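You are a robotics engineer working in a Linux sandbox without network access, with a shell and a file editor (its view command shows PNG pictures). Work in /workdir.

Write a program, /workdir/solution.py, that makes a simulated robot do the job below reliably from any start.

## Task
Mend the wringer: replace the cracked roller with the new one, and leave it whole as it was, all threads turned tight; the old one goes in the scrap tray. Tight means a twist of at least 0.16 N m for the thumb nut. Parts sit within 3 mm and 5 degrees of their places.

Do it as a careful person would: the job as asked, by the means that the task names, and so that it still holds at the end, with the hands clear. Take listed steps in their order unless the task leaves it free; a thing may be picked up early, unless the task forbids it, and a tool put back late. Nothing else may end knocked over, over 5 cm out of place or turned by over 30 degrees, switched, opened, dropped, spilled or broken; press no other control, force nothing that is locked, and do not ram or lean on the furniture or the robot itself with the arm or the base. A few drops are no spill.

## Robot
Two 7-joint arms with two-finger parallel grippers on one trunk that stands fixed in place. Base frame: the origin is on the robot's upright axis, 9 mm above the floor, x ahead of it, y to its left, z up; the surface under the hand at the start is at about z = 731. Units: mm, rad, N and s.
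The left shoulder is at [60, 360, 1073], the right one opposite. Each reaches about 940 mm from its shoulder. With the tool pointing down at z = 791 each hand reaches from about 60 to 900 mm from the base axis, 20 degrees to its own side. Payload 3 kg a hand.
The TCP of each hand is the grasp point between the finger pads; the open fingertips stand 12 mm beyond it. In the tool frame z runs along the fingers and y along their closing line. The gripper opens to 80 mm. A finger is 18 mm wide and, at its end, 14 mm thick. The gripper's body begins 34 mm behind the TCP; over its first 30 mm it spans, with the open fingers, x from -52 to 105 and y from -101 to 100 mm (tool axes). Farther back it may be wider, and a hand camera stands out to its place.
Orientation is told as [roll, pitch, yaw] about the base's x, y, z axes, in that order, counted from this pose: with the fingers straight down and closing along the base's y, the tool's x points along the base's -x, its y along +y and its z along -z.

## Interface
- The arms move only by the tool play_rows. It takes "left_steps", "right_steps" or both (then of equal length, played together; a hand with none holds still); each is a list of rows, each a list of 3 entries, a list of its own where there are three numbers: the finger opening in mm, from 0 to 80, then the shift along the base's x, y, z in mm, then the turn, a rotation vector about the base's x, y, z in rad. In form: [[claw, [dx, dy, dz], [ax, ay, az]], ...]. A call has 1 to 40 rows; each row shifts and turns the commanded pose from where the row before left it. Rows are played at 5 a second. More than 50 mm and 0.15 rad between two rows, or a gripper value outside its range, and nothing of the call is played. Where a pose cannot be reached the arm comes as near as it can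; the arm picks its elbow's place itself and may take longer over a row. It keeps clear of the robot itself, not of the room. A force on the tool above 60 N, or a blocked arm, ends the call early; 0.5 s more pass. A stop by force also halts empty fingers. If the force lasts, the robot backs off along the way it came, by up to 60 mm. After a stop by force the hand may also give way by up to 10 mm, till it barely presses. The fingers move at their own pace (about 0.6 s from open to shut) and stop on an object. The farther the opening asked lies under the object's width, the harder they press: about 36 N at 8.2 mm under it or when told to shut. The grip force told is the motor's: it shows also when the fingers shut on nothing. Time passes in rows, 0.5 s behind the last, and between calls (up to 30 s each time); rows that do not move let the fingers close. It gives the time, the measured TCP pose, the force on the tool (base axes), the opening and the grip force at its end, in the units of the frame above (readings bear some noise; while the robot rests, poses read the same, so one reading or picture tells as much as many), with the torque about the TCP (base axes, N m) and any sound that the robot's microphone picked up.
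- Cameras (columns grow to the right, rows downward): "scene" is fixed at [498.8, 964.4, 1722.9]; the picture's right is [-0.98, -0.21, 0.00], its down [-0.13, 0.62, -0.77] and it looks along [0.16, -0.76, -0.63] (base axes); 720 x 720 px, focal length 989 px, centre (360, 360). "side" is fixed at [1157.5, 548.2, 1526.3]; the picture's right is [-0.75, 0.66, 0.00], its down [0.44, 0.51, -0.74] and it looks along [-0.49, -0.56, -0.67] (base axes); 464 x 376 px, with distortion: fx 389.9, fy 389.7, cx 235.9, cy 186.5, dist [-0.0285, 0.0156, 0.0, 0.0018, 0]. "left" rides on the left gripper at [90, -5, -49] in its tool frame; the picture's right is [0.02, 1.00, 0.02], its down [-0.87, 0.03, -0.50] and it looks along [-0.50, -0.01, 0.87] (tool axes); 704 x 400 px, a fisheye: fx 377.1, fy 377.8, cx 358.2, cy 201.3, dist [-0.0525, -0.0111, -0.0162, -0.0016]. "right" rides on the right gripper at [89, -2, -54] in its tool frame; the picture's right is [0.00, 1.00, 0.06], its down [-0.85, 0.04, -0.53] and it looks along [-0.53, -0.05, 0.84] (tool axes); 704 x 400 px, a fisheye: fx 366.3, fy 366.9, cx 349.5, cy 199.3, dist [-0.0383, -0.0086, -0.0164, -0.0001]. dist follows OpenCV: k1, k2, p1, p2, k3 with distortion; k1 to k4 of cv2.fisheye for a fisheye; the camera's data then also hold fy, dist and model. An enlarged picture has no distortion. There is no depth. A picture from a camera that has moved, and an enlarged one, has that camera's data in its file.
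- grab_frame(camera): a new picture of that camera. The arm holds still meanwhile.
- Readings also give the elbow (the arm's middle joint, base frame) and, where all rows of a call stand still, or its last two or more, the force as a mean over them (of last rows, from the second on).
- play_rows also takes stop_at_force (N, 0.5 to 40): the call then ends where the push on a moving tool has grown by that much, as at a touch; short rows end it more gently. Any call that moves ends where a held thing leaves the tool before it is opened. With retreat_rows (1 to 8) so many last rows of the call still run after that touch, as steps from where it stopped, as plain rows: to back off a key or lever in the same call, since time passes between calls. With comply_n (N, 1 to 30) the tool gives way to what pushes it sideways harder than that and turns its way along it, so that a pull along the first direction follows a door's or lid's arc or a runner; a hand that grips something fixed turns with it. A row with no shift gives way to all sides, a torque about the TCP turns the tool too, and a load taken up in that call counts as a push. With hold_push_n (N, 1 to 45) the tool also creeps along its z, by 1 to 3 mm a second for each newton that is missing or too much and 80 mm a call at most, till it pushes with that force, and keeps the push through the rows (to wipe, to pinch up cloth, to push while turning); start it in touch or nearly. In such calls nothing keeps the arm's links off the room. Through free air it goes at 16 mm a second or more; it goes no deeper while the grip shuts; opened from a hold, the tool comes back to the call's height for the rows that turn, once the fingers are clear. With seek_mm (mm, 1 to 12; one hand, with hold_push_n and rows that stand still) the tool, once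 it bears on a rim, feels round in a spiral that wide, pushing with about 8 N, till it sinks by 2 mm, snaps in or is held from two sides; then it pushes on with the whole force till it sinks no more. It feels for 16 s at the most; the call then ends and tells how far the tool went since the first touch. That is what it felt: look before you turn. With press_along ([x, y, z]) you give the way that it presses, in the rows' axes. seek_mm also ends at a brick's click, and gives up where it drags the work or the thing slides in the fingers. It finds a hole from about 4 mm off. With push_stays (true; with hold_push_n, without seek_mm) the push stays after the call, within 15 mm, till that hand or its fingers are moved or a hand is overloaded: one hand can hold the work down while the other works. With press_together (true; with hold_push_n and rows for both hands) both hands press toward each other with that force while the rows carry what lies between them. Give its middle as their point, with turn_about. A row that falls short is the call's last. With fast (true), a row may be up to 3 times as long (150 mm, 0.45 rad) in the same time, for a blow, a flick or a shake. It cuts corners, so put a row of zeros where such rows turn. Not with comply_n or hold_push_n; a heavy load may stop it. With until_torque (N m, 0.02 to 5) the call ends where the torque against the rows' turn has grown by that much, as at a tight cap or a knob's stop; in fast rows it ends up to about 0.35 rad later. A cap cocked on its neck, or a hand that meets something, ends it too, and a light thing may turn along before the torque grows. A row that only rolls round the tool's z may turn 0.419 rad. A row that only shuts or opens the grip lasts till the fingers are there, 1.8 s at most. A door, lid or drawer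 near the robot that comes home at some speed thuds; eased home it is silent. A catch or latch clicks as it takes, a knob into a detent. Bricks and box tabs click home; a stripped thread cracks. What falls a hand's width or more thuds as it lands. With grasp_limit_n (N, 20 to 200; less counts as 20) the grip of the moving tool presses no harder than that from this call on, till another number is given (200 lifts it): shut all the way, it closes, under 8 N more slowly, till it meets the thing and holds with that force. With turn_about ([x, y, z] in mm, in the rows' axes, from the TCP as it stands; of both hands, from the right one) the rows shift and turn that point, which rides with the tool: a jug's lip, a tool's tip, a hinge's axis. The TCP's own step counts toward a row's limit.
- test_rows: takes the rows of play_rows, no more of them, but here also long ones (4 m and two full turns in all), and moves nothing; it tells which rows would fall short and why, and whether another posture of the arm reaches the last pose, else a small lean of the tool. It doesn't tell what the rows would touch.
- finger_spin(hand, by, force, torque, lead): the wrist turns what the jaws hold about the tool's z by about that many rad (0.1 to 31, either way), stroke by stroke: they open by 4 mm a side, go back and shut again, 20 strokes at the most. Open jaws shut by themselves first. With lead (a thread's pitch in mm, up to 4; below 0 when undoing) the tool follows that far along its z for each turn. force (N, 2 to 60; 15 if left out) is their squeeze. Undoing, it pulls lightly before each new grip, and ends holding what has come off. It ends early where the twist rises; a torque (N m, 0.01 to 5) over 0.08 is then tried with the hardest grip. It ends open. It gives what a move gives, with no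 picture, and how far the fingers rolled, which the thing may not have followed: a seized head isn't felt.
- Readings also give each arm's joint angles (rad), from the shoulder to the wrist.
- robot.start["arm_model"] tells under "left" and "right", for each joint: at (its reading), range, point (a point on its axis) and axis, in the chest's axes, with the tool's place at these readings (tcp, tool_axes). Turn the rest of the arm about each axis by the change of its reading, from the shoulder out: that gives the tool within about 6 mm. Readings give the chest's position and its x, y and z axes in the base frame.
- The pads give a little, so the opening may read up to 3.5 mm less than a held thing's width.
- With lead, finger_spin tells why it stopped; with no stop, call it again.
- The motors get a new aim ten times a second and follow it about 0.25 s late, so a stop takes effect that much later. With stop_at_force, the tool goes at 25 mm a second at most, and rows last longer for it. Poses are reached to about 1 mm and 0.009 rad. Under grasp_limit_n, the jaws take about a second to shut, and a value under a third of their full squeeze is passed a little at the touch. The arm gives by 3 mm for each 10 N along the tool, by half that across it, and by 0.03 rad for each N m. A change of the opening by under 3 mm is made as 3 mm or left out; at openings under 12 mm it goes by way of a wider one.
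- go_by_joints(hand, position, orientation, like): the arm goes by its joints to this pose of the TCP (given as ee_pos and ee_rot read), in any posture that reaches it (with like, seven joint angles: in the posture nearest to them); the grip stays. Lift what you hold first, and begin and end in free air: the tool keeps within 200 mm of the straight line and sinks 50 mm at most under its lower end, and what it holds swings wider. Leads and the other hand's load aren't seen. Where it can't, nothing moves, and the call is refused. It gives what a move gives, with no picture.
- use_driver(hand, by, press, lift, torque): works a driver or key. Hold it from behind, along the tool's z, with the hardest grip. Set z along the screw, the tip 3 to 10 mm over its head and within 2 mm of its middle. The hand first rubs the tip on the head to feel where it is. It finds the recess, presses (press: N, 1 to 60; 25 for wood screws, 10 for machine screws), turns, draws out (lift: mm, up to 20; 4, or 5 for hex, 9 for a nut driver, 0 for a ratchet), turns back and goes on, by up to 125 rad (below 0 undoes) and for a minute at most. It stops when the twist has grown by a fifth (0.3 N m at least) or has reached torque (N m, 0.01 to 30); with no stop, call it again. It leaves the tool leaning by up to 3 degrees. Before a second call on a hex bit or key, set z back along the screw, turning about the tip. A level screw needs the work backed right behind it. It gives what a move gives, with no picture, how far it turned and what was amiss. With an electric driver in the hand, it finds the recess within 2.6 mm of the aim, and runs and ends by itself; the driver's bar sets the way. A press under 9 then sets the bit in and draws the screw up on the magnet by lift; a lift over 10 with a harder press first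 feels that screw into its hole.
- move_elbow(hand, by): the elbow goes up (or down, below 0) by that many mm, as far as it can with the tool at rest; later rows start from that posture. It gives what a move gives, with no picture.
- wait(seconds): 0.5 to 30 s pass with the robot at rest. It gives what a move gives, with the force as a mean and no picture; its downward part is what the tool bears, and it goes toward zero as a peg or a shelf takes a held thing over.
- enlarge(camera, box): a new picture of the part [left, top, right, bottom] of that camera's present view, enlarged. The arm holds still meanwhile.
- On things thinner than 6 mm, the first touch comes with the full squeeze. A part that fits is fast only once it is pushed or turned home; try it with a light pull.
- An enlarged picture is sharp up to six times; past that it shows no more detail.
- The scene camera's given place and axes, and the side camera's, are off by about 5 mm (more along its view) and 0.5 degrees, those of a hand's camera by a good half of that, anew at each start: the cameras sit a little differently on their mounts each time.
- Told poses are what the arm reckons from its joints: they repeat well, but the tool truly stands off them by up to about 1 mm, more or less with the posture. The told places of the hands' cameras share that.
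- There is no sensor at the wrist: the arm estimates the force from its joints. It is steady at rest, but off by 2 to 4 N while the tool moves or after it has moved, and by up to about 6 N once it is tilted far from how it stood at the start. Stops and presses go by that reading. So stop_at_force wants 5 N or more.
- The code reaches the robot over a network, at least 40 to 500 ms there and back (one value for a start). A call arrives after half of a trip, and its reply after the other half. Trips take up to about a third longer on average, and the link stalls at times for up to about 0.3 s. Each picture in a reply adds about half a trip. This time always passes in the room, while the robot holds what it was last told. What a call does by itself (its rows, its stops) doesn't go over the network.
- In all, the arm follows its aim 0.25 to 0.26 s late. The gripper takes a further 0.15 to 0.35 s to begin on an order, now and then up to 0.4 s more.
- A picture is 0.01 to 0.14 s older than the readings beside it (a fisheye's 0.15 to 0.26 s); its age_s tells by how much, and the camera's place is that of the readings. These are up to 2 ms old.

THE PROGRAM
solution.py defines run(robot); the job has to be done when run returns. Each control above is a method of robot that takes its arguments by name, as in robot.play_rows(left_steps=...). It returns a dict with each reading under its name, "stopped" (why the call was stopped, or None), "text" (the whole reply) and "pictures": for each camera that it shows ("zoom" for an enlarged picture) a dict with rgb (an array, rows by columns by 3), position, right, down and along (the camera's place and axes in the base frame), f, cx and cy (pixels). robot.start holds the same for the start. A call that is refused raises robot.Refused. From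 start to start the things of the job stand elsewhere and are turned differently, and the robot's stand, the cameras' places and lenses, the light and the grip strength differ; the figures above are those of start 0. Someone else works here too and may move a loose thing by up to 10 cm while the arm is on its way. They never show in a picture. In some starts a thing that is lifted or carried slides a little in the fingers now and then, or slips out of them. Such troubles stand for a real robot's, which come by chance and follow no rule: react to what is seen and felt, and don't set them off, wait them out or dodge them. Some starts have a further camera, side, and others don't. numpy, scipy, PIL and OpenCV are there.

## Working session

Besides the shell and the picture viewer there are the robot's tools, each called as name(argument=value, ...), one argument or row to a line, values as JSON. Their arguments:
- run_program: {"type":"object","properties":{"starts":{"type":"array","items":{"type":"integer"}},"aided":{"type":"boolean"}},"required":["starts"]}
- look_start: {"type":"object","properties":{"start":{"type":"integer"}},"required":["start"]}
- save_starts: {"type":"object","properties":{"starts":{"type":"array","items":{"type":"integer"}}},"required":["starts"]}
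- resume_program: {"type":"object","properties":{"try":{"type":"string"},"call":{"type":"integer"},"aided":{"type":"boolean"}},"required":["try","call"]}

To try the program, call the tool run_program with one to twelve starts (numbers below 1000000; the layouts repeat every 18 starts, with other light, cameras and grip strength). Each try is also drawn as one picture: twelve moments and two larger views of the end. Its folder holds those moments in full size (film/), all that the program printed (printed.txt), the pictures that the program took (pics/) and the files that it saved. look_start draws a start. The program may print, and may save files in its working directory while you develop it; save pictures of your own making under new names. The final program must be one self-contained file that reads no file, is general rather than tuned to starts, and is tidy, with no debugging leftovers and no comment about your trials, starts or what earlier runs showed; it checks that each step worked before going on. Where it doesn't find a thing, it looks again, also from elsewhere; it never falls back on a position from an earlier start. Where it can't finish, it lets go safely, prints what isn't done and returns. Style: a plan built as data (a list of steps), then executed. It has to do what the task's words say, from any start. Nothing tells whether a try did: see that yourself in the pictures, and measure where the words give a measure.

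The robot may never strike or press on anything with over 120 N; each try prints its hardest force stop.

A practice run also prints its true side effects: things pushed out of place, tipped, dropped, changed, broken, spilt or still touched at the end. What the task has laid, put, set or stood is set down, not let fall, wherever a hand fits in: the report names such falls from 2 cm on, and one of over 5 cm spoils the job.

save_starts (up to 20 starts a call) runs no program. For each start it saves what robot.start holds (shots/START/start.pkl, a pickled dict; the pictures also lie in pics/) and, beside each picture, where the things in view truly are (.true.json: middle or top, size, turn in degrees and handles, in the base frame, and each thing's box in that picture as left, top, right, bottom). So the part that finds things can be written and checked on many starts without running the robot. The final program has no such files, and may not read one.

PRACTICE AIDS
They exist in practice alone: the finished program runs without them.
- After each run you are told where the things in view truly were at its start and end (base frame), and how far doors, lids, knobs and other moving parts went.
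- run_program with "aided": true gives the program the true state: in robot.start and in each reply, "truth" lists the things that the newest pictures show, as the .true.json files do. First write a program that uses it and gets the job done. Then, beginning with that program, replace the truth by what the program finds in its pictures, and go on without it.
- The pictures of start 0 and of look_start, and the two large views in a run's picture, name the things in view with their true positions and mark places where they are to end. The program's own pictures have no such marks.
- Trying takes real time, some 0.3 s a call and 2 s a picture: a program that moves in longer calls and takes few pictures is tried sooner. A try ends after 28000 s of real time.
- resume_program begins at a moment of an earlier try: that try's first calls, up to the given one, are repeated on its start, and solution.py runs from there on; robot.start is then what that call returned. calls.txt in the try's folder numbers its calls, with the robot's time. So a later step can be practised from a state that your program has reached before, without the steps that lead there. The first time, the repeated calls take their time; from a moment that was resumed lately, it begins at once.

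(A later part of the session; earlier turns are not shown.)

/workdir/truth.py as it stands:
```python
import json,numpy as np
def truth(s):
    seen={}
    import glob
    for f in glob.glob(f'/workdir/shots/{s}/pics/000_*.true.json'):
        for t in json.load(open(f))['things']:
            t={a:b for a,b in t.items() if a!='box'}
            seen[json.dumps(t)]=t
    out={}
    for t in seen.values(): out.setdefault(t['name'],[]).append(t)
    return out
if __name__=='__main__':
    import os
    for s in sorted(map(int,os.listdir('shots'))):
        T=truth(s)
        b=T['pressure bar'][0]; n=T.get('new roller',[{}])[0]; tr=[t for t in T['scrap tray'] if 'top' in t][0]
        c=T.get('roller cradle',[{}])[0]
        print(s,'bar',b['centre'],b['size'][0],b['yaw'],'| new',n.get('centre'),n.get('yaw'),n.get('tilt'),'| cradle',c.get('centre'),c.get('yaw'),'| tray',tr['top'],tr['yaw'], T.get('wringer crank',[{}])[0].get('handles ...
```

View /workdir/v/m0.jpg

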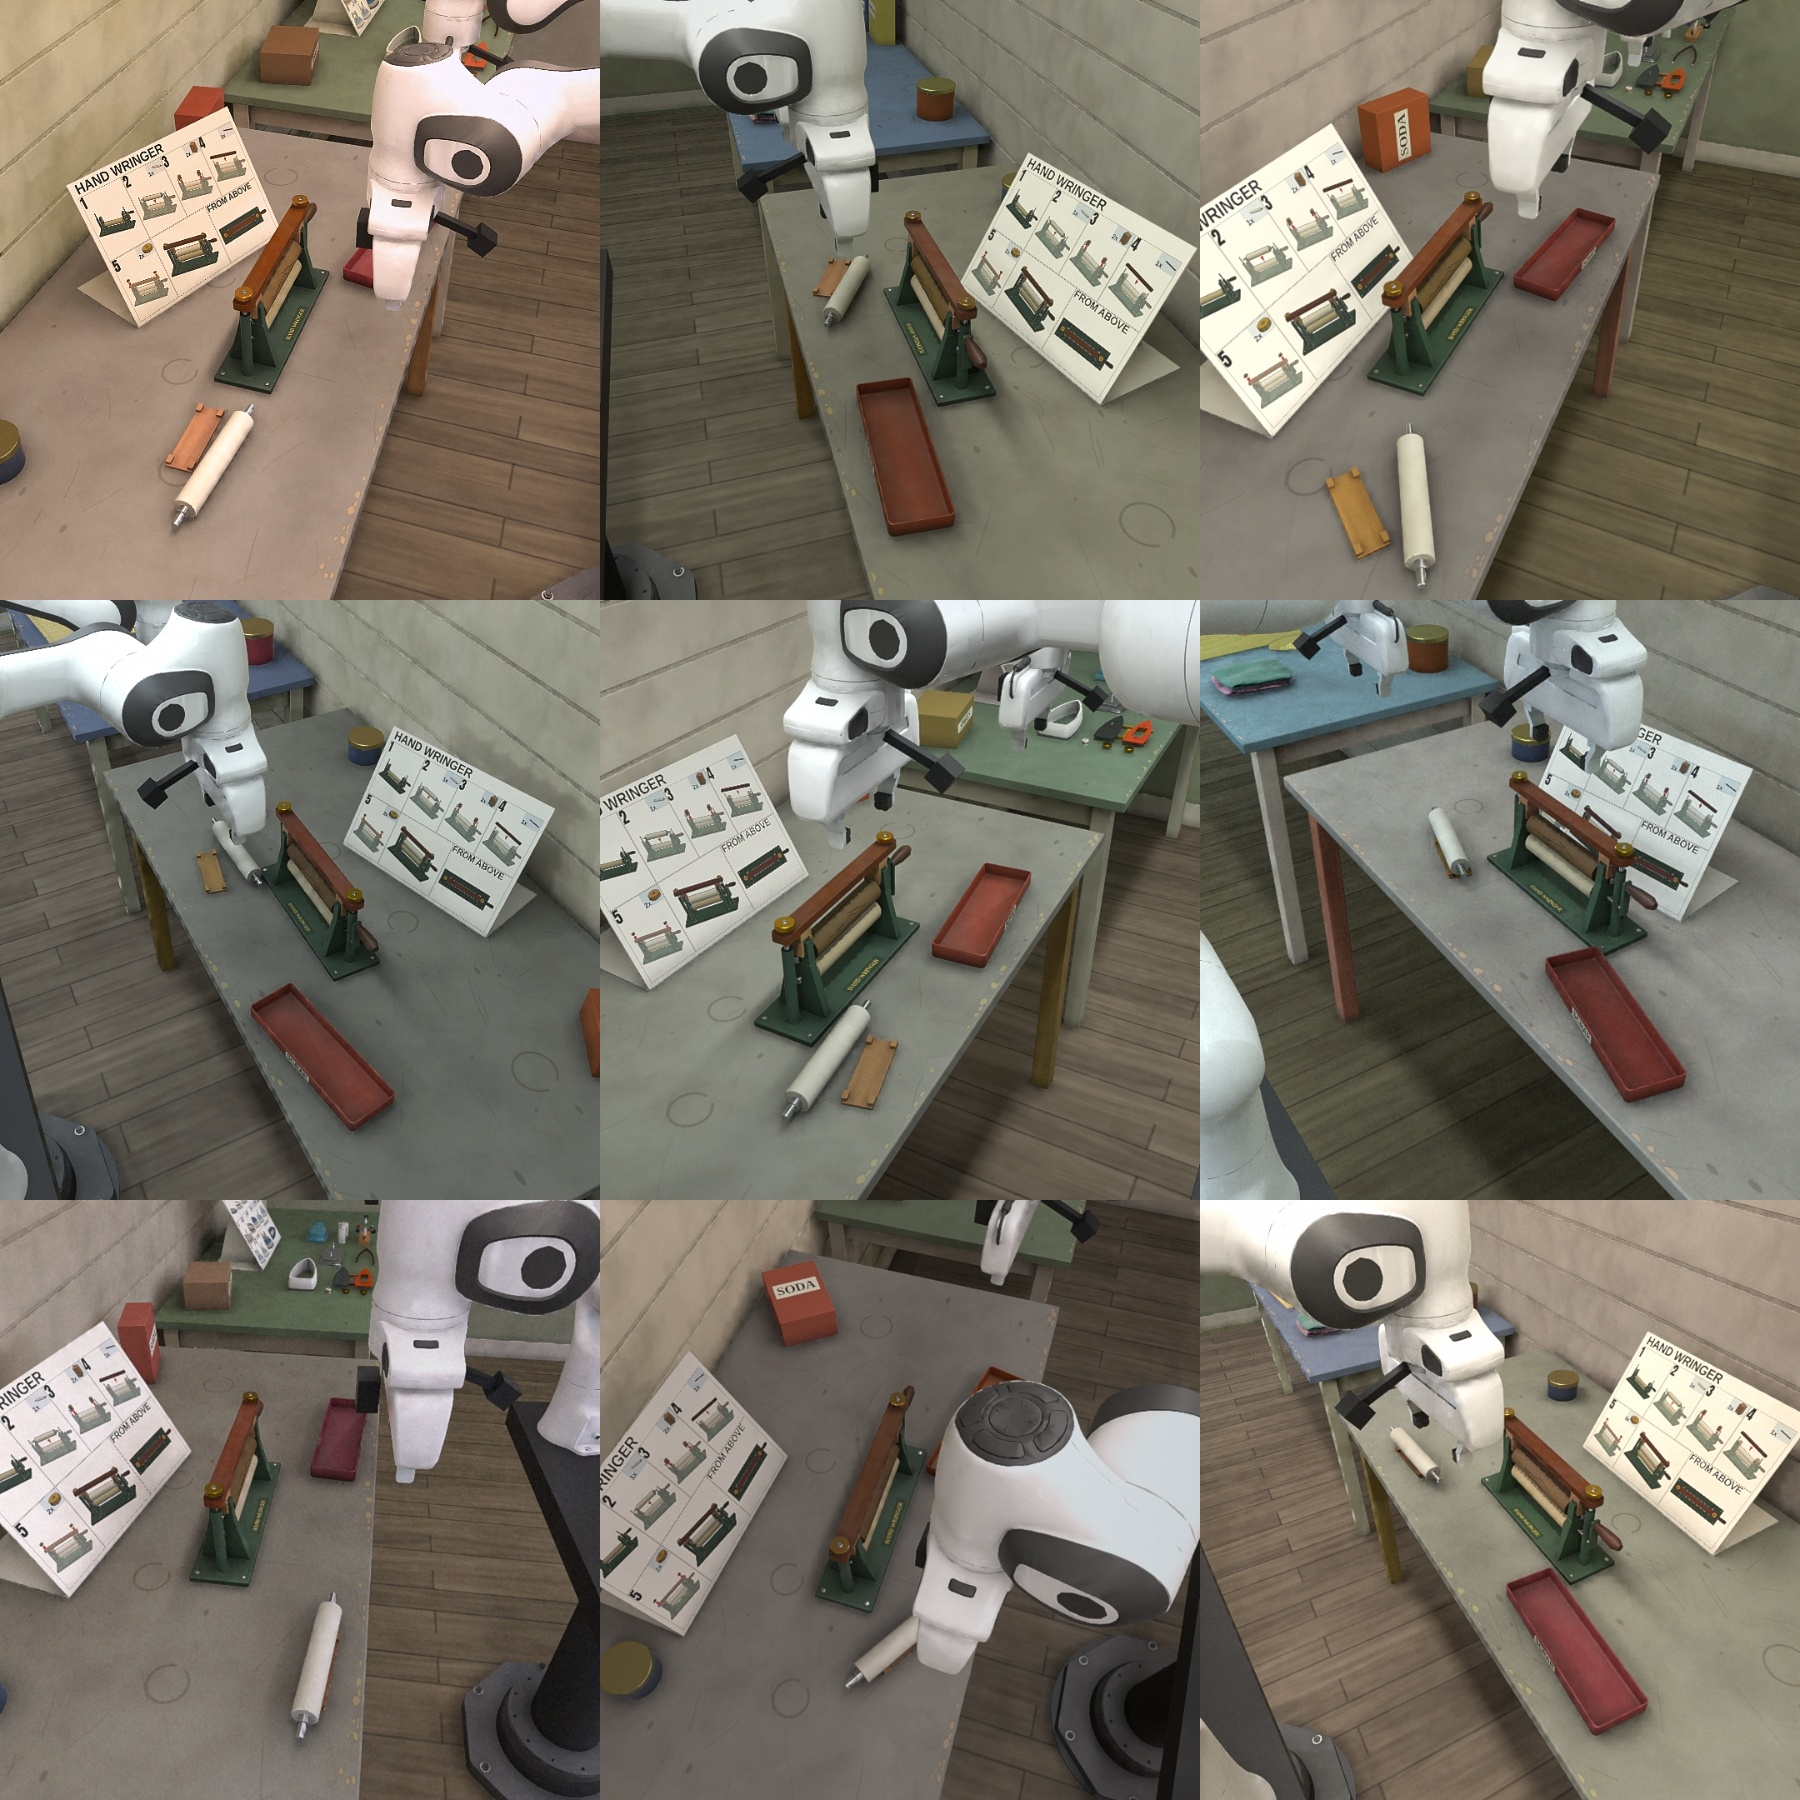

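View /workdir/v/m1.jpg

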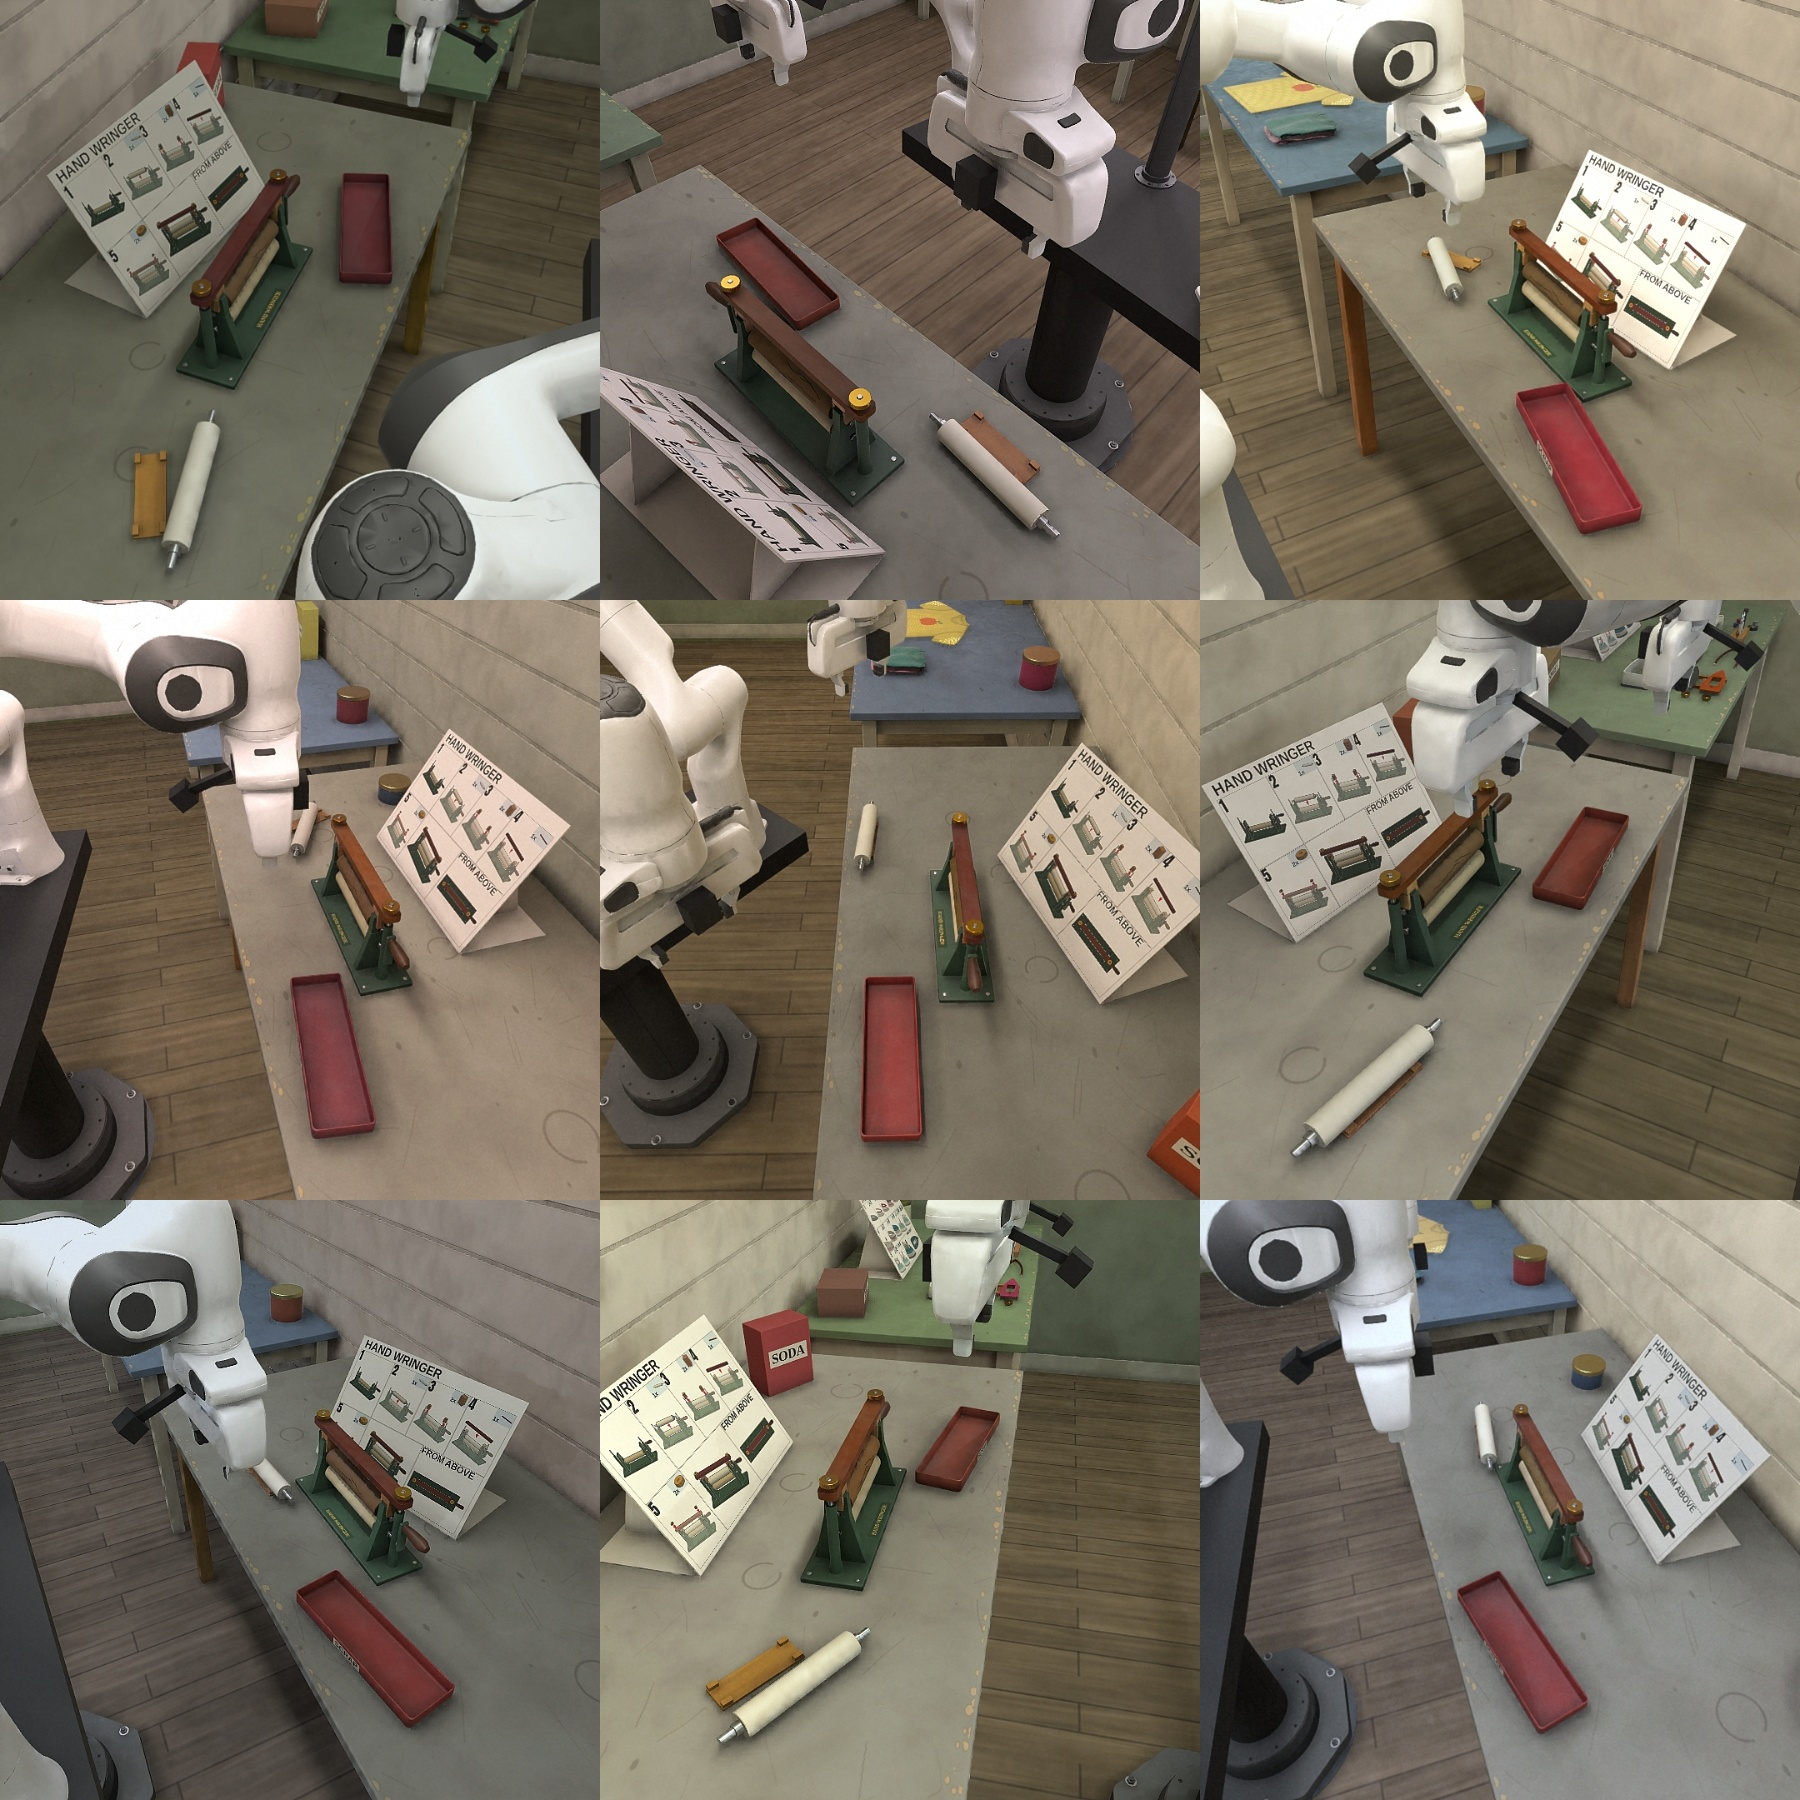

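save_starts(
  starts=[18,19,20,21,22,23,24,25,26,27,28,29,30,31,32,33,34,35,49,67],
)

```text
shots/18: start.pkl, pics/000_scene.true.json, pics/000_right.true.json, pics/000_left.true.json, pics/000_side.true.json
shots/19: start.pkl, pics/000_scene.true.json, pics/000_right.true.json, pics/000_left.true.json, pics/000_side.true.json
shots/20: start.pkl, pics/000_scene.true.json, pics/000_right.true.json, pics/000_left.true.json, pics/000_side.true.json
shots/21: start.pkl, pics/000_scene.true.json, pics/000_right.true.json, pics/000_left.true.json, pics/000_side.true.json
shots/22: start.pkl, pics/000_scene.true.json, pics/000_right.true.json, pics/000_left.true.json, pics/000_side.true.json
shots/23: start.pkl, pics/000_scene.true.json, pics/000_right.true.json, pics/000_left.true.json, pics/000_side.true.json
shots/24: start.pkl, pics/000_scene.true.json, pics/000_right.true.json, pics/000_left.true.json, pics/000_side.true.json
shots/25: start.pkl, pics/000_scene.true.json, pics/000_right.true.json, pics/000_left.true.json, pics/000_side.true.json
shots/26: start.pkl, pics/000_scene.true.json, pics/000_right.true.json, pics/000_left.true.json, pics/000_side.true.json
shots/27: start.pkl, pics/000_scene.true.json, pics/000_right.true.json, pics/000_left.true.json, pics/000_side.true.json
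shots/28: start.pkl, pics/000_scene.true.json, pics/000_right.true.json, pics/000_left.true.json, pics/000_side.true.json
shots/29: start.pkl, pics/000_scene.true.json, pics/000_right.true.json, pics/000_left.true.json, pics/000_side.true.json
shots/30: start.pkl, pics/000_scene.true.json, pics/000_right.true.json, pics/000_left.true.json, pics/000_side.true.json
shots/31: start.pkl, pics/000_scene.true.json, pics/000_right.true.json, pics/000_left.true.json, pics/000_side.true.json
shots/32: start.pkl, pics/000_scene.true.json, pics/000_right.true.json, pics/000_left.true.json, pics/000_side.true.json
shots/33: start.pkl, pics/000_scene.true.json, pics/000_right.true.json, pics/000_left.true.json, pics/000_side.true.json
shots/34: start.pkl, pics/000_scene.true.json, pics/000_right.true.json, pics/000_left.true.json, pics/000_side.true.json
shots/35: start.pkl, pics/000_scene.true.json, pics/000_right.true.json, pics/000_left.true.json, pics/000_side.true.json
shots/49: start.pkl, pics/000_scene.true.json, pics/000_right.true.json, pics/000_left.true.json, pics/000_side.true.json
shots/67: start.pkl, pics/000_scene.true.json, pics/000_right.true.json, pics/000_left.true.json, pics/000_side.true.json
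```

```bash
cd /workdir; python3 truth.py | sed 's/\.0//g' | tail -20; python3 -c "
import pickle
for s in list(range(18))+[18,19,31,49]:
    d=pickle.load(open(f'shots/{s}/start.pkl','rb'))
    print(s,d['left_ee_pos'],d['left_ee_rot'],d['right_ee_pos'],d['right_ee_rot'],d['chest position'],list(d['pictures']), d['pictures']['scene']['position'])
"
cat > solution.py <<'E'
import numpy as np, pickle
from scipy.spatial.transform import Rotation as Rot
def run(robot):
    st={'r':robot.start}
    def goto(h,p,rpy,claw=80):
        r=st['r']; p0=np.array(r[h+'_ee_pos']); R0=Rot.from_euler('xyz',r[h+'_ee_rot'])
        d=np.array(p)-p0; w=(Rot.from_euler('xyz',rpy)*R0.inv()).as_rotvec()
        n=int(max(1,np.ceil(np.linalg.norm(d)/40),np.ceil(np.linalg.norm(w)/0.12)))
        st['r']=robot.play_rows(**{h+'_steps':[[claw,(d/n).tolist(),(w/n).tolist()]]*n})
        print(st['r']['text'], list(st['r']['pictures']))
    robot.enlarge(camera='scene',box=[70,120,350,400])
    robot.enlarge(camera='scene',box=[240,310,400,480])
    robot.enlarge(camera='scene',box=[270,220,420,380])
    goto('right',[765,-282,990],[0,0,-0.1])
    robot.grab_frame(camera='right')
    z=robot.enlarge(camera='right',box=[250,50,500,300]); print({k:v for k,v in z['pictures']['zoom'].items() if k!='rgb'}, z['pictures']['zoom']['rgb'].shape, z['text'])
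    goto('right',[780,-141,1020],[0,0,-0.1])
    robot.grab_frame(camera='right')
    goto('right',[670,-260,880],[0,-0.7,-0.1])
    robot.grab_frame(camera='right')
    robot.enlarge(camera='right',box=[200,0,560,360])
    goto('right',[670,-260,1050],[0,0,-0.1])
    goto('right',[760,-141,1070],[0,-0.5,-0.1])
    robot.grab_frame(camera='right')
    robot.enlarge(camera='right',box=[150,50,550,400])
    goto('right',[760,-300,1000],[0,0,1.47])
    robot.grab_frame(camera='right')
    goto('right',[760,-340,950],[0,-0.4,1.47])
    robot.grab_frame(camera='right')
    robot.enlarge(camera='right',box=[200,0,560,360])
E
```

```text
18 bar [780, -141, 897] 318 -96 | new [792, 205, 749] -101 15 | cradle None None | tray [601, -423, 735] -106 [[760, -338, 851]] set()
19 bar [776, -47, 919] 336 -90 | new [650, 145, 764] -121 15 | cradle [632, 214, 751] -118 | tray [629, -317, 749] -95 [[775, -256, 871]] set()
20 bar [785, -86, 894] 315 -91 | new [662, 266, 749] -59 22 | cradle [729, 304, 736] -40 | tray [636, -361, 734] -99 [[781, -282, 849]] set()
21 bar [780, -68, 900] 319 -90 | new [707, 174, 752] -89 75 | cradle [636, 149, 740] -102 | tray [626, -374, 738] -80 None set()
22 bar [774, -68, 922] 334 -91 | new [694, 132, 768] -86 88 | cradle [618, 119, 755] -77 | tray [627, -331, 752] -85 None set()
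23 bar [770, -69, 900] 318 -90 | new [675, 173, 758] -108 2 | cradle [666, 144, 740] -108 | tray [631, -365, 738] -104 None set()
24 bar [774, -28, 905] 315 -95 | new [620, 297, 765] -100 0 | cradle [620, 297, 747] -100 | tray [582, -293, 744] -98 [[758, -223, 859]] set()
25 bar [775, 13, 907] 337 -86 | new [635, 213, 757] -118 1 | cradle [634, 213, 738] -118 | tray [650, -269, 736] -99 None set()
26 bar [780, -147, 908] 333 -96 | new [664, 201, 760] -93 1 | cradle [664, 201, 741] -93 | tray [617, -420, 738] -100 None set()
27 bar [756, -160, 905] 334 -97 | new [726, 217, 751] -84 22 | cradle None None | tray [595, -419, 735] -79 [[731, -367, 857]] set()
28 bar [776, 52, 901] 321 -83 | new [623, 312, 752] -87 15 | cradle [582, 285, 740] -87 | tray [656, -242, 738] -88 None set()
29 bar [768, -110, 899] 319 -94 | new [708, 208, 755] -107 77 | cradle None None | tray [615, -373, 737] -105 None set()
30 bar [789, 17, 906] 322 -84 | new [734, 388, 761] -109 13 | cradle None None | tray [677, -268, 742] -91 None set()
31 bar [635, 473, 907] 314 -49 | new [304, 559, 768] -54 1 | cradle [304, 559, 750] -54 | tray [707, 176, 747] -49 [[763, 324, 862]] set()
32 bar [788, -17, 920] 334 -88 | new [684, 335, 772] -99 1 | cradle None None | tray [655, -294, 750] -85 None set()
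33 bar [770, -130, 918] 323 -94 | new [680, 98, 774] -90 0 | cradle [680, 98, 756] -90 | tray [615, -396, 753] -86 None set()
34 bar [786, 14, 909] 316 -84 | new [733, 378, 762] -116 15 | cradle None None | tray [671, -270, 748] -94 None set()
35 bar [780, 28, 904] 321 -85 | new [711, 298, 761] -95 1 | cradle None None | tray [661, -263, 741] -72 None set()
49 bar [635, 473, 907] 314 -49 | new [304, 559, 768] -54 1 | cradle [304, 559, 750] -54 | tray [707, 176, 747] -49 [[763, 324, 862]] set()
67 bar [635, 473, 907] 314 -49 | new [304, 559, 768] -54 1 | cradle [304, 559, 750] -54 | tray [707, 176, 747] -49 [[763, 324, 862]] set()
0 [548.0, 159.0, 1107.6] [0.0, 0.0, 0.0] [530.6, -307.0, 1118.9] [0.0, 0.0, 0.0] [-0.2, 0.1, 1072.9] ['scene', 'right', 'left', 'side'] [ 498.8  964.4 1722.9]
1 [552.1, 157.7, 1126.4] [0.0, -0.002, 0.0] [539.5, -336.9, 1191.4] [-0.002, 0.002, 0.0] [0.1, -0.1, 1073.0] ['scene', 'right', 'left', 'side'] [  387.6 -1132.4  1642.9]
2 [538.6, 154.9, 1185.7] [0.0, 0.0, 0.0] [543.0, -352.8, 1158.3] [0.0, 0.0, 0.0] [0.1, -0.1, 1072.9] ['scene', 'right', 'left', 'side'] [ 384.1  702.5 1487.8]
3 [616.9, 214.0, 1134.2] [0.0, 0.0, 0.0] [540.2, -239.1, 1198.3] [0.0, 0.0, 0.0] [-0.1, 0.1, 1072.9] ['scene', 'right', 'left', 'side'] [  273.7 -1003.9  1811.7]
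4 [568.4, 204.2, 1215.5] [0.0, 0.0, 0.0] [552.9, -286.7, 1141.4] [0.0, 0.0, -0.002] [0.0, 0.1, 1072.8] ['scene', 'right', 'left', 'side'] [ 179.6  871.8 1595.5]
5 [506.9, 108.3, 1145.5] [0.0, 0.0, 0.0] [538.8, -328.0, 1206.3] [0.0, 0.0, 0.0] [-0.1, -0.1, 1073.0] ['scene', 'right', 'left', 'side'] [  -7.6 -998.3 1628. ]
6 [540.3, 266.6, 1118.4] [0.0, 0.0, 0.0] [515.3, -279.4, 1186.0] [0.0, 0.0, 0.0] [-0.1, 0.0, 1073.0] ['scene', 'right', 'left', 'side'] [ 622.2  801.2 1475.3]
7 [554.9, 259.0, 1179.4] [0.002, 0.004, 0.003] [655.0, -238.1, 1194.6] [0.0, 0.0, 0.0] [-0.1, -0.1, 1073.0] ['scene', 'right', 'left', 'side'] [ 542.6  485.  1742.1]
8 [564.5, 113.1, 1166.9] [0.0, -0.002, 0.0] [461.4, -319.5, 1179.4] [0.002, 0.0, -0.001] [-0.0, 0.1, 1072.9] ['scene', 'right', 'left', 'side'] [ 217.4 -777.2 1523.3]
9 [414.0, 585.0, 1148.9] [-0.002, 0.0, 0.002] [514.3, -344.9, 1115.8] [0.0, 0.0, 0.0] [0.0, 0.0, 1073.1] ['scene', 'right', 'left', 'side'] [ 404.1  750.1 1745.9]
10 [617.1, 257.3, 1178.0] [0.0, 0.0, -0.002] [634.5, -201.1, 1170.8] [0.0, 0.0, 0.0] [0.1, 0.1, 1073.0] ['scene', 'right', 'left', 'side'] [1010.2  604.  1595.5]
11 [664.8, 156.6, 1136.4] [0.0, 0.0, 0.0] [470.6, -220.8, 1145.9] [-0.002, 0.0, 0.0] [0.2, 0.1, 1072.9] ['scene', 'right', 'left', 'side'] [   39.4 -1059.7  1597.2]
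12 [547.2, 246.9, 1134.2] [0.0, 0.0, 0.0] [595.6, -211.7, 1135.5] [0.0, 0.0, 0.0] [-0.2, 0.0, 1073.3] ['scene', 'right', 'left', 'side'] [ 561.7 -775.2 1501.6]
13 [366.8, 504.7, 1181.8] [0.0, -0.002, 0.0] [561.8, 5.3, 1120.0] [0.0, 0.0, 0.0] [0.0, 0.1, 1073.1] ['scene', 'right', 'left', 'side'] [ 997.  -146.3 1592.1]
14 [577.7, 198.9, 1172.4] [0.0, 0.0, 0.0] [507.1, -202.7, 1140.1] [0.0, 0.0, 0.0] [0.3, -0.1, 1073.1] ['scene', 'right', 'left', 'side'] [ 268.6  731.6 1501.9]
15 [511.7, 67.9, 1226.1] [0.0, 0.0, 0.002] [430.4, -282.3, 1140.4] [0.0, 0.002, 0.0] [0.3, -0.1, 1072.9] ['scene', 'right', 'left', 'side'] [ 246.9 -795.6 1510.1]
16 [562.3, 218.5, 1202.8] [0.0, 0.002, 0.0] [616.7, -277.6, 1129.6] [-0.002, -0.001, 0.0] [-0.0, 0.1, 1072.9] ['scene', 'right', 'left', 'side'] [ 442.1  856.7 1447.8]
17 [559.5, 305.1, 1129.7] [0.0, 0.0, 0.0] [520.4, -163.9, 1213.0] [0.0, 0.0, 0.0] [0.0, 0.1, 1072.9] ['scene', 'right', 'left', 'side'] [ 539.1 -697.1 1591.7]
18 [584.7, 170.2, 1137.2] [0.0, 0.0, 0.0] [605.2, -344.9, 1128.1] [0.0, -0.002, 0.0] [-0.0, 0.1, 1073.2] ['scene', 'right', 'left', 'side'] [ 712.2  654.5 1578.5]
19 [605.5, 198.3, 1126.9] [0.0, 0.0, 0.0] [576.7, -226.9, 1150.2] [0.0, 0.002, 0.0] [-0.1, -0.0, 1072.8] ['scene', 'right', 'left', 'side'] [ 626.2 -796.9 1567.7]
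31 [434.3, 508.5, 1114.0] [-0.002, 0.002, 0.002] [511.0, 102.9, 1157.0] [-0.002, 0.0, 0.002] [-0.1, 0.1, 1072.9] ['scene', 'right', 'left', 'side'] [ 850.4 -307.8 1507.5]
49 [430.6, 503.7, 1150.6] [0.0, 0.0, 0.001] [477.5, 90.0, 1206.4] [0.002, -0.002, 0.002] [0.1, -0.0, 1072.9] ['scene', 'right', 'left', 'side'] [ 737.9 -321.2 1539.9]
```

run_program(
  starts=[0],
  aided=true,
)

```text
start 0: the program ran to its end; ended at 20 s after 20 calls; force stops 0; side effects: none; picture: runs/003_start0/film.png
truly, at the start (base frame, mm): new roller middle [792.0, 205.0, 749.0], turned -101.0 degrees; bearing block middle [792.0, -29.0, 867.0], turned -96.0 degrees; bearing block middle [769.0, -252.0, 867.0], turned -96.0 degrees; pressure bar middle [780.0, -141.0, 897.0], turned -96.0 degrees; thumb nut middle [795.0, 1.0, 910.0], turned -96.0 degrees; thumb nut middle [765.0, -282.0, 910.0], turned -96.0 degrees; cracked roller middle [780.0, -141.0, 839.0], turned -96.0 degrees; scrap tray top [601.0, -423.0, 735.0], turned -106.0 degrees; scrap tray middle [601.0, -423.0, 745.0], turned -106.0 degrees; wringer crank middle [779.0, -158.0, 805.0], turned to -0.0 degrees (shut 0.0, open 360.0)
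truly, at the end (base frame, mm): new roller middle [792.0, 205.0, 749.0], turned -101.0 degrees; bearing block middle [792.0, -29.0, 867.0], turned -96.0 degrees; bearing block middle [769.0, -252.0, 867.0], turned -96.0 degrees; pressure bar middle [780.0, -141.0, 897.0], turned -96.0 degrees; thumb nut middle [795.0, 1.0, 910.0], turned -96.0 degrees; thumb nut middle [765.0, -282.0, 910.0], turned -96.0 degrees; cracked roller middle [780.0, -141.0, 839.0], turned -96.0 degrees; scrap tray top [601.0, -423.0, 735.0], turned -106.0 degrees; wringer crank middle [779.0, -158.0, 805.0], turned to -0.0 degrees (shut 0.0, open 360.0); scrap tray middle [601.0, -423.0, 745.0], turned -106.0 degrees; hand wringer leaflet middle [1007.0, -292.0, 855.0], turned -118.0 degrees
truly, parts that move: wringer crank turns from 0 (shut) to 360 (open) degrees: -0 at the start, -0 to -0 on the way, -0 at the end
ht joints allow a turn about the tool's z of: [1.745, -4.014]
chest position: [-0.2, 0.1, 1072.9]
chest axes: [[1.0, 0.0, 0.0], [0.0, 1.0, 0.0], [0.0, 0.0, 1.0]] []
time: 13.2
left_ee_pos: [547.7, 158.8, 1107.7]
left_ee_rot: [0.0, 0.0, 0.0]
left_contact_force: [-0.8, -0.7, 0.6]
left_torque: [0.06, 0.02, -0.39]
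left_grip_width: 79.9
left_finger_force: 0.0
left_joint angles: [0.279, -0.086, 0.108, 2.073, 0.01, 1.154, 0.384]
left_elbow: [109.9, 336.2, 1395.0]
right_ee_pos: [758.8, -140.3, 1071.8]
right_ee_rot: [0.002, -0.502, -0.097]
right_contact_force: [-0.5, 0.4, -0.2]
right_torque: [-0.01, -0.17, 0.03]
right_grip_width: 79.9
right_finger_force: 0.0
right_joint angles: [0.3, 0.365, 0.03, 1.724, -0.363, 0.618, 0.674]
right_elbow: [241.0, -302.0, 1338.9]
right joints allow a turn about the tool's z of: [2.094, -4.538]
chest position: [-0.3, 0.1, 1072.9]
chest axes: [[1.0, 0.0, 0.0001], [0.0, 1.0, 0.0], [-0.0001, 0.0, 1.0]] []
time: 17.1
left_ee_pos: [547.7, 158.8, 1107.7]
left_ee_rot: [0.0, 0.0, 0.0]
left_contact_force: [0.8, -0.8, 0.6]
left_torque: [-0.09, -0.06, -0.14]
left_grip_width: 79.9
left_finger_force: 0.1
left_joint angles: [0.279, -0.086, 0.108, 2.073, 0.01, 1.154, 0.384]
left_elbow: [109.9, 336.2, 1395.0]
right_ee_pos: [761.1, -300.3, 999.8]
right_ee_rot: [-0.002, -0.003, 1.464]
right_contact_force: [-0.4, -0.4, -0.8]
right_torque: [0.12, -0.11, -0.2]
right_grip_width: 79.9
right_finger_force: 0.0
right_joint angles: [-0.173, 0.565, 0.328, 1.48, -0.188, 1.124, -1.274]
right_elbow: [296.1, -373.9, 1298.0]
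right joints allow a turn about the tool's z of: [3.491, -2.618]
chest position: [-0.3, -0.0, 1072.9]
chest axes: [[1.0, 0.0, 0.0001], [0.0, 1.0, 0.0001], [-0.0001, -0.0001, 1.0]] []
time: 19.5
left_ee_pos: [547.8, 158.7, 1107.7]
left_ee_rot: [0.0, 0.0, 0.0]
left_contact_force: [-0.3, -1.1, -0.6]
left_torque: [0.28, -0.19, -0.28]
left_grip_width: 79.9
left_finger_force: 0.0
left_joint angles: [0.279, -0.086, 0.108, 2.073, 0.01, 1.154, 0.384]
left_elbow: [109.9, 336.2, 1395.0]
right_ee_pos: [760.0, -338.3, 950.5]
right_ee_rot: [-0.002, -0.398, 1.471]
right_contact_force: [-1.3, -0.2, 1.0]
right_torque: [0.14, -0.26, -0.22]
right_grip_width: 79.9
right_finger_force: 0.0
right_joint angles: [-0.435, 0.632, 0.471, 1.59, 0.155, 0.955, -1.607]
right_elbow: [298.7, -430.0, 1285.0]
right joints allow a turn about the tool's z of: [3.84, -2.443]
chest position: [-0.2, -0.0, 1072.9]
chest axes: [[1.0, 0.0, 0.0], [0.0, 1.0, 0.0001], [0.0, -0.0001, 1.0]] []
```

```bash
cd /workdir; ls runs/003_start0 runs/003_start0/pics; cat runs/003_start0/calls.txt | cut -c1-150; grep -n "position': " -A3 runs/003_start0/printed.txt | cut -c1-600; python3 -c "
import cv2,glob
for f in sorted(glob.glob('runs/003_start0/pics/*.png')): print(f,cv2.imread(f).shape)"
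```

```text
runs/003_start0:
calls.txt
film
film.png
pics
printed.txt
solution.py

runs/003_start0/pics:
000_left.json
000_left.png
000_right.json
000_right.png
000_scene.json
000_scene.png
000_side.json
000_side.png
001_zoom.json
001_zoom.png
002_zoom.json
002_zoom.png
003_zoom.json
003_zoom.png
005_right.json
005_right.png
006_zoom.json
006_zoom.png
008_right.json
008_right.png
011_right.json
011_right.png
012_zoom.json
012_zoom.png
016_right.json
016_right.png
017_zoom.json
017_zoom.png
019_right.json
019_right.png
022_right.json
022_right.png
023_zoom.json
023_zoom.png
1 0.1 s enlarge
2 0.3 s enlarge
3 0.5 s enlarge
4 2.6 s play_rows
5 2.7 s grab_frame
6 2.9 s enlarge
7 4.5 s play_rows
8 4.7 s grab_frame
9 7.4 s play_rows
10 7.7 s grab_frame
11 7.9 s enlarge
12 10.7 s play_rows
13 13.2 s play_rows
14 13.4 s grab_frame
15 13.6 s enlarge
16 17.1 s play_rows
17 17.3 s grab_frame
18 19.5 s play_rows
19 19.7 s grab_frame
20 19.8 s enlarge
21:{'position': array([ 676.1, -275.6, 1044.7]), 'right': array([ 0.0971,  0.9934, -0.0618]), 'down': array([ 0.8441, -0.0494,  0.5339]), 'along': array([ 0.5273, -0.104 , -0.8433]), 'f': 911.9, 'cx': 272.8, 'cy': 427.3, 'age_s': 0.233} (704, 704, 3) 2.49 times; it has an f, cx and cy of its own
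22-time: 4.5
23-left_ee_pos: [547.8, 158.8, 1107.7]
24-left_ee_rot: [0.0, 0.0, 0.0]
runs/003_start0/pics/000_left.png (400, 704, 3)
runs/003_start0/pics/000_right.png (400, 704, 3)
runs/003_start0/pics/000_scene.png (720, 720, 3)
runs/003_start0/pics/000_side.png (376, 464, 3)
runs/003_start0/pics/001_zoom.png (720, 720, 3)
runs/003_start0/pics/002_zoom.png (720, 720, 3)
runs/003_start0/pics/003_zoom.png (720, 720, 3)
runs/003_start0/pics/005_right.png (400, 704, 3)
runs/003_start0/pics/006_zoom.png (704, 704, 3)
runs/003_start0/pics/008_right.png (400, 704, 3)
runs/003_start0/pics/011_right.png (400, 704, 3)
runs/003_start0/pics/012_zoom.png (704, 704, 3)
runs/003_start0/pics/016_right.png (400, 704, 3)
runs/003_start0/pics/017_zoom.png (704, 704, 3)
runs/003_start0/pics/019_right.png (400, 704, 3)
runs/003_start0/pics/022_right.png (400, 704, 3)
runs/003_start0/pics/023_zoom.png (704, 704, 3)
```

```bash
cd /workdir; cat > mont.py <<'E'
import sys,cv2,numpy as np
def mont(ims,cols,w=None,out='v/t.jpg',labels=None):
    ims=[cv2.imread(i) if isinstance(i,str) else i for i in ims]
    if w: ims=[cv2.resize(i,(w,int(i.shape[0]*w/i.shape[1])),interpolation=cv2.INTER_AREA if w<i.shape[1] else cv2.INTER_CUBIC) for i in ims]
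    H=max(i.shape[0] for i in ims);W=max(i.shape[1] for i in ims)
    rows=(len(ims)+cols-1)//cols
    M=np.zeros((rows*H,cols*W,3),np.uint8)
    for k,i in enumerate(ims):
        if i.ndim==2:i=np.dstack([i]*3)
        M[k//cols*H:k//cols*H+i.shape[0],k%cols*W:k%cols*W+i.shape[1]]=i
        if labels: cv2.putText(M,str(labels[k]),(k%cols*W+3,k//cols*H+14),0,0.5,(0,255,255),1)
    cv2.imwrite('/workdir/'+out,M,[cv2.IMWRITE_JPEG_QUALITY,92])
if __name__=='__main__':
    mont(sys.argv[4:],int(sys.argv[2]),int(sys.argv[3]),sys.argv[1],[f.split('/')[-1] for f in sys.argv[4:]])
E
P=runs/003_start0/pics; python3 mont.py v/a.jpg 3 640 $P/001_zoom.png $P/002_zoom.png $P/003_zoom.png $P/006_zoom.png $P/012_zoom.png $P/023_zoom.png;  python3 mont.py v/b.jpg 2 704 $P/0{05,08,11,16,19,22}_right.png
```

```text
(no output)
```

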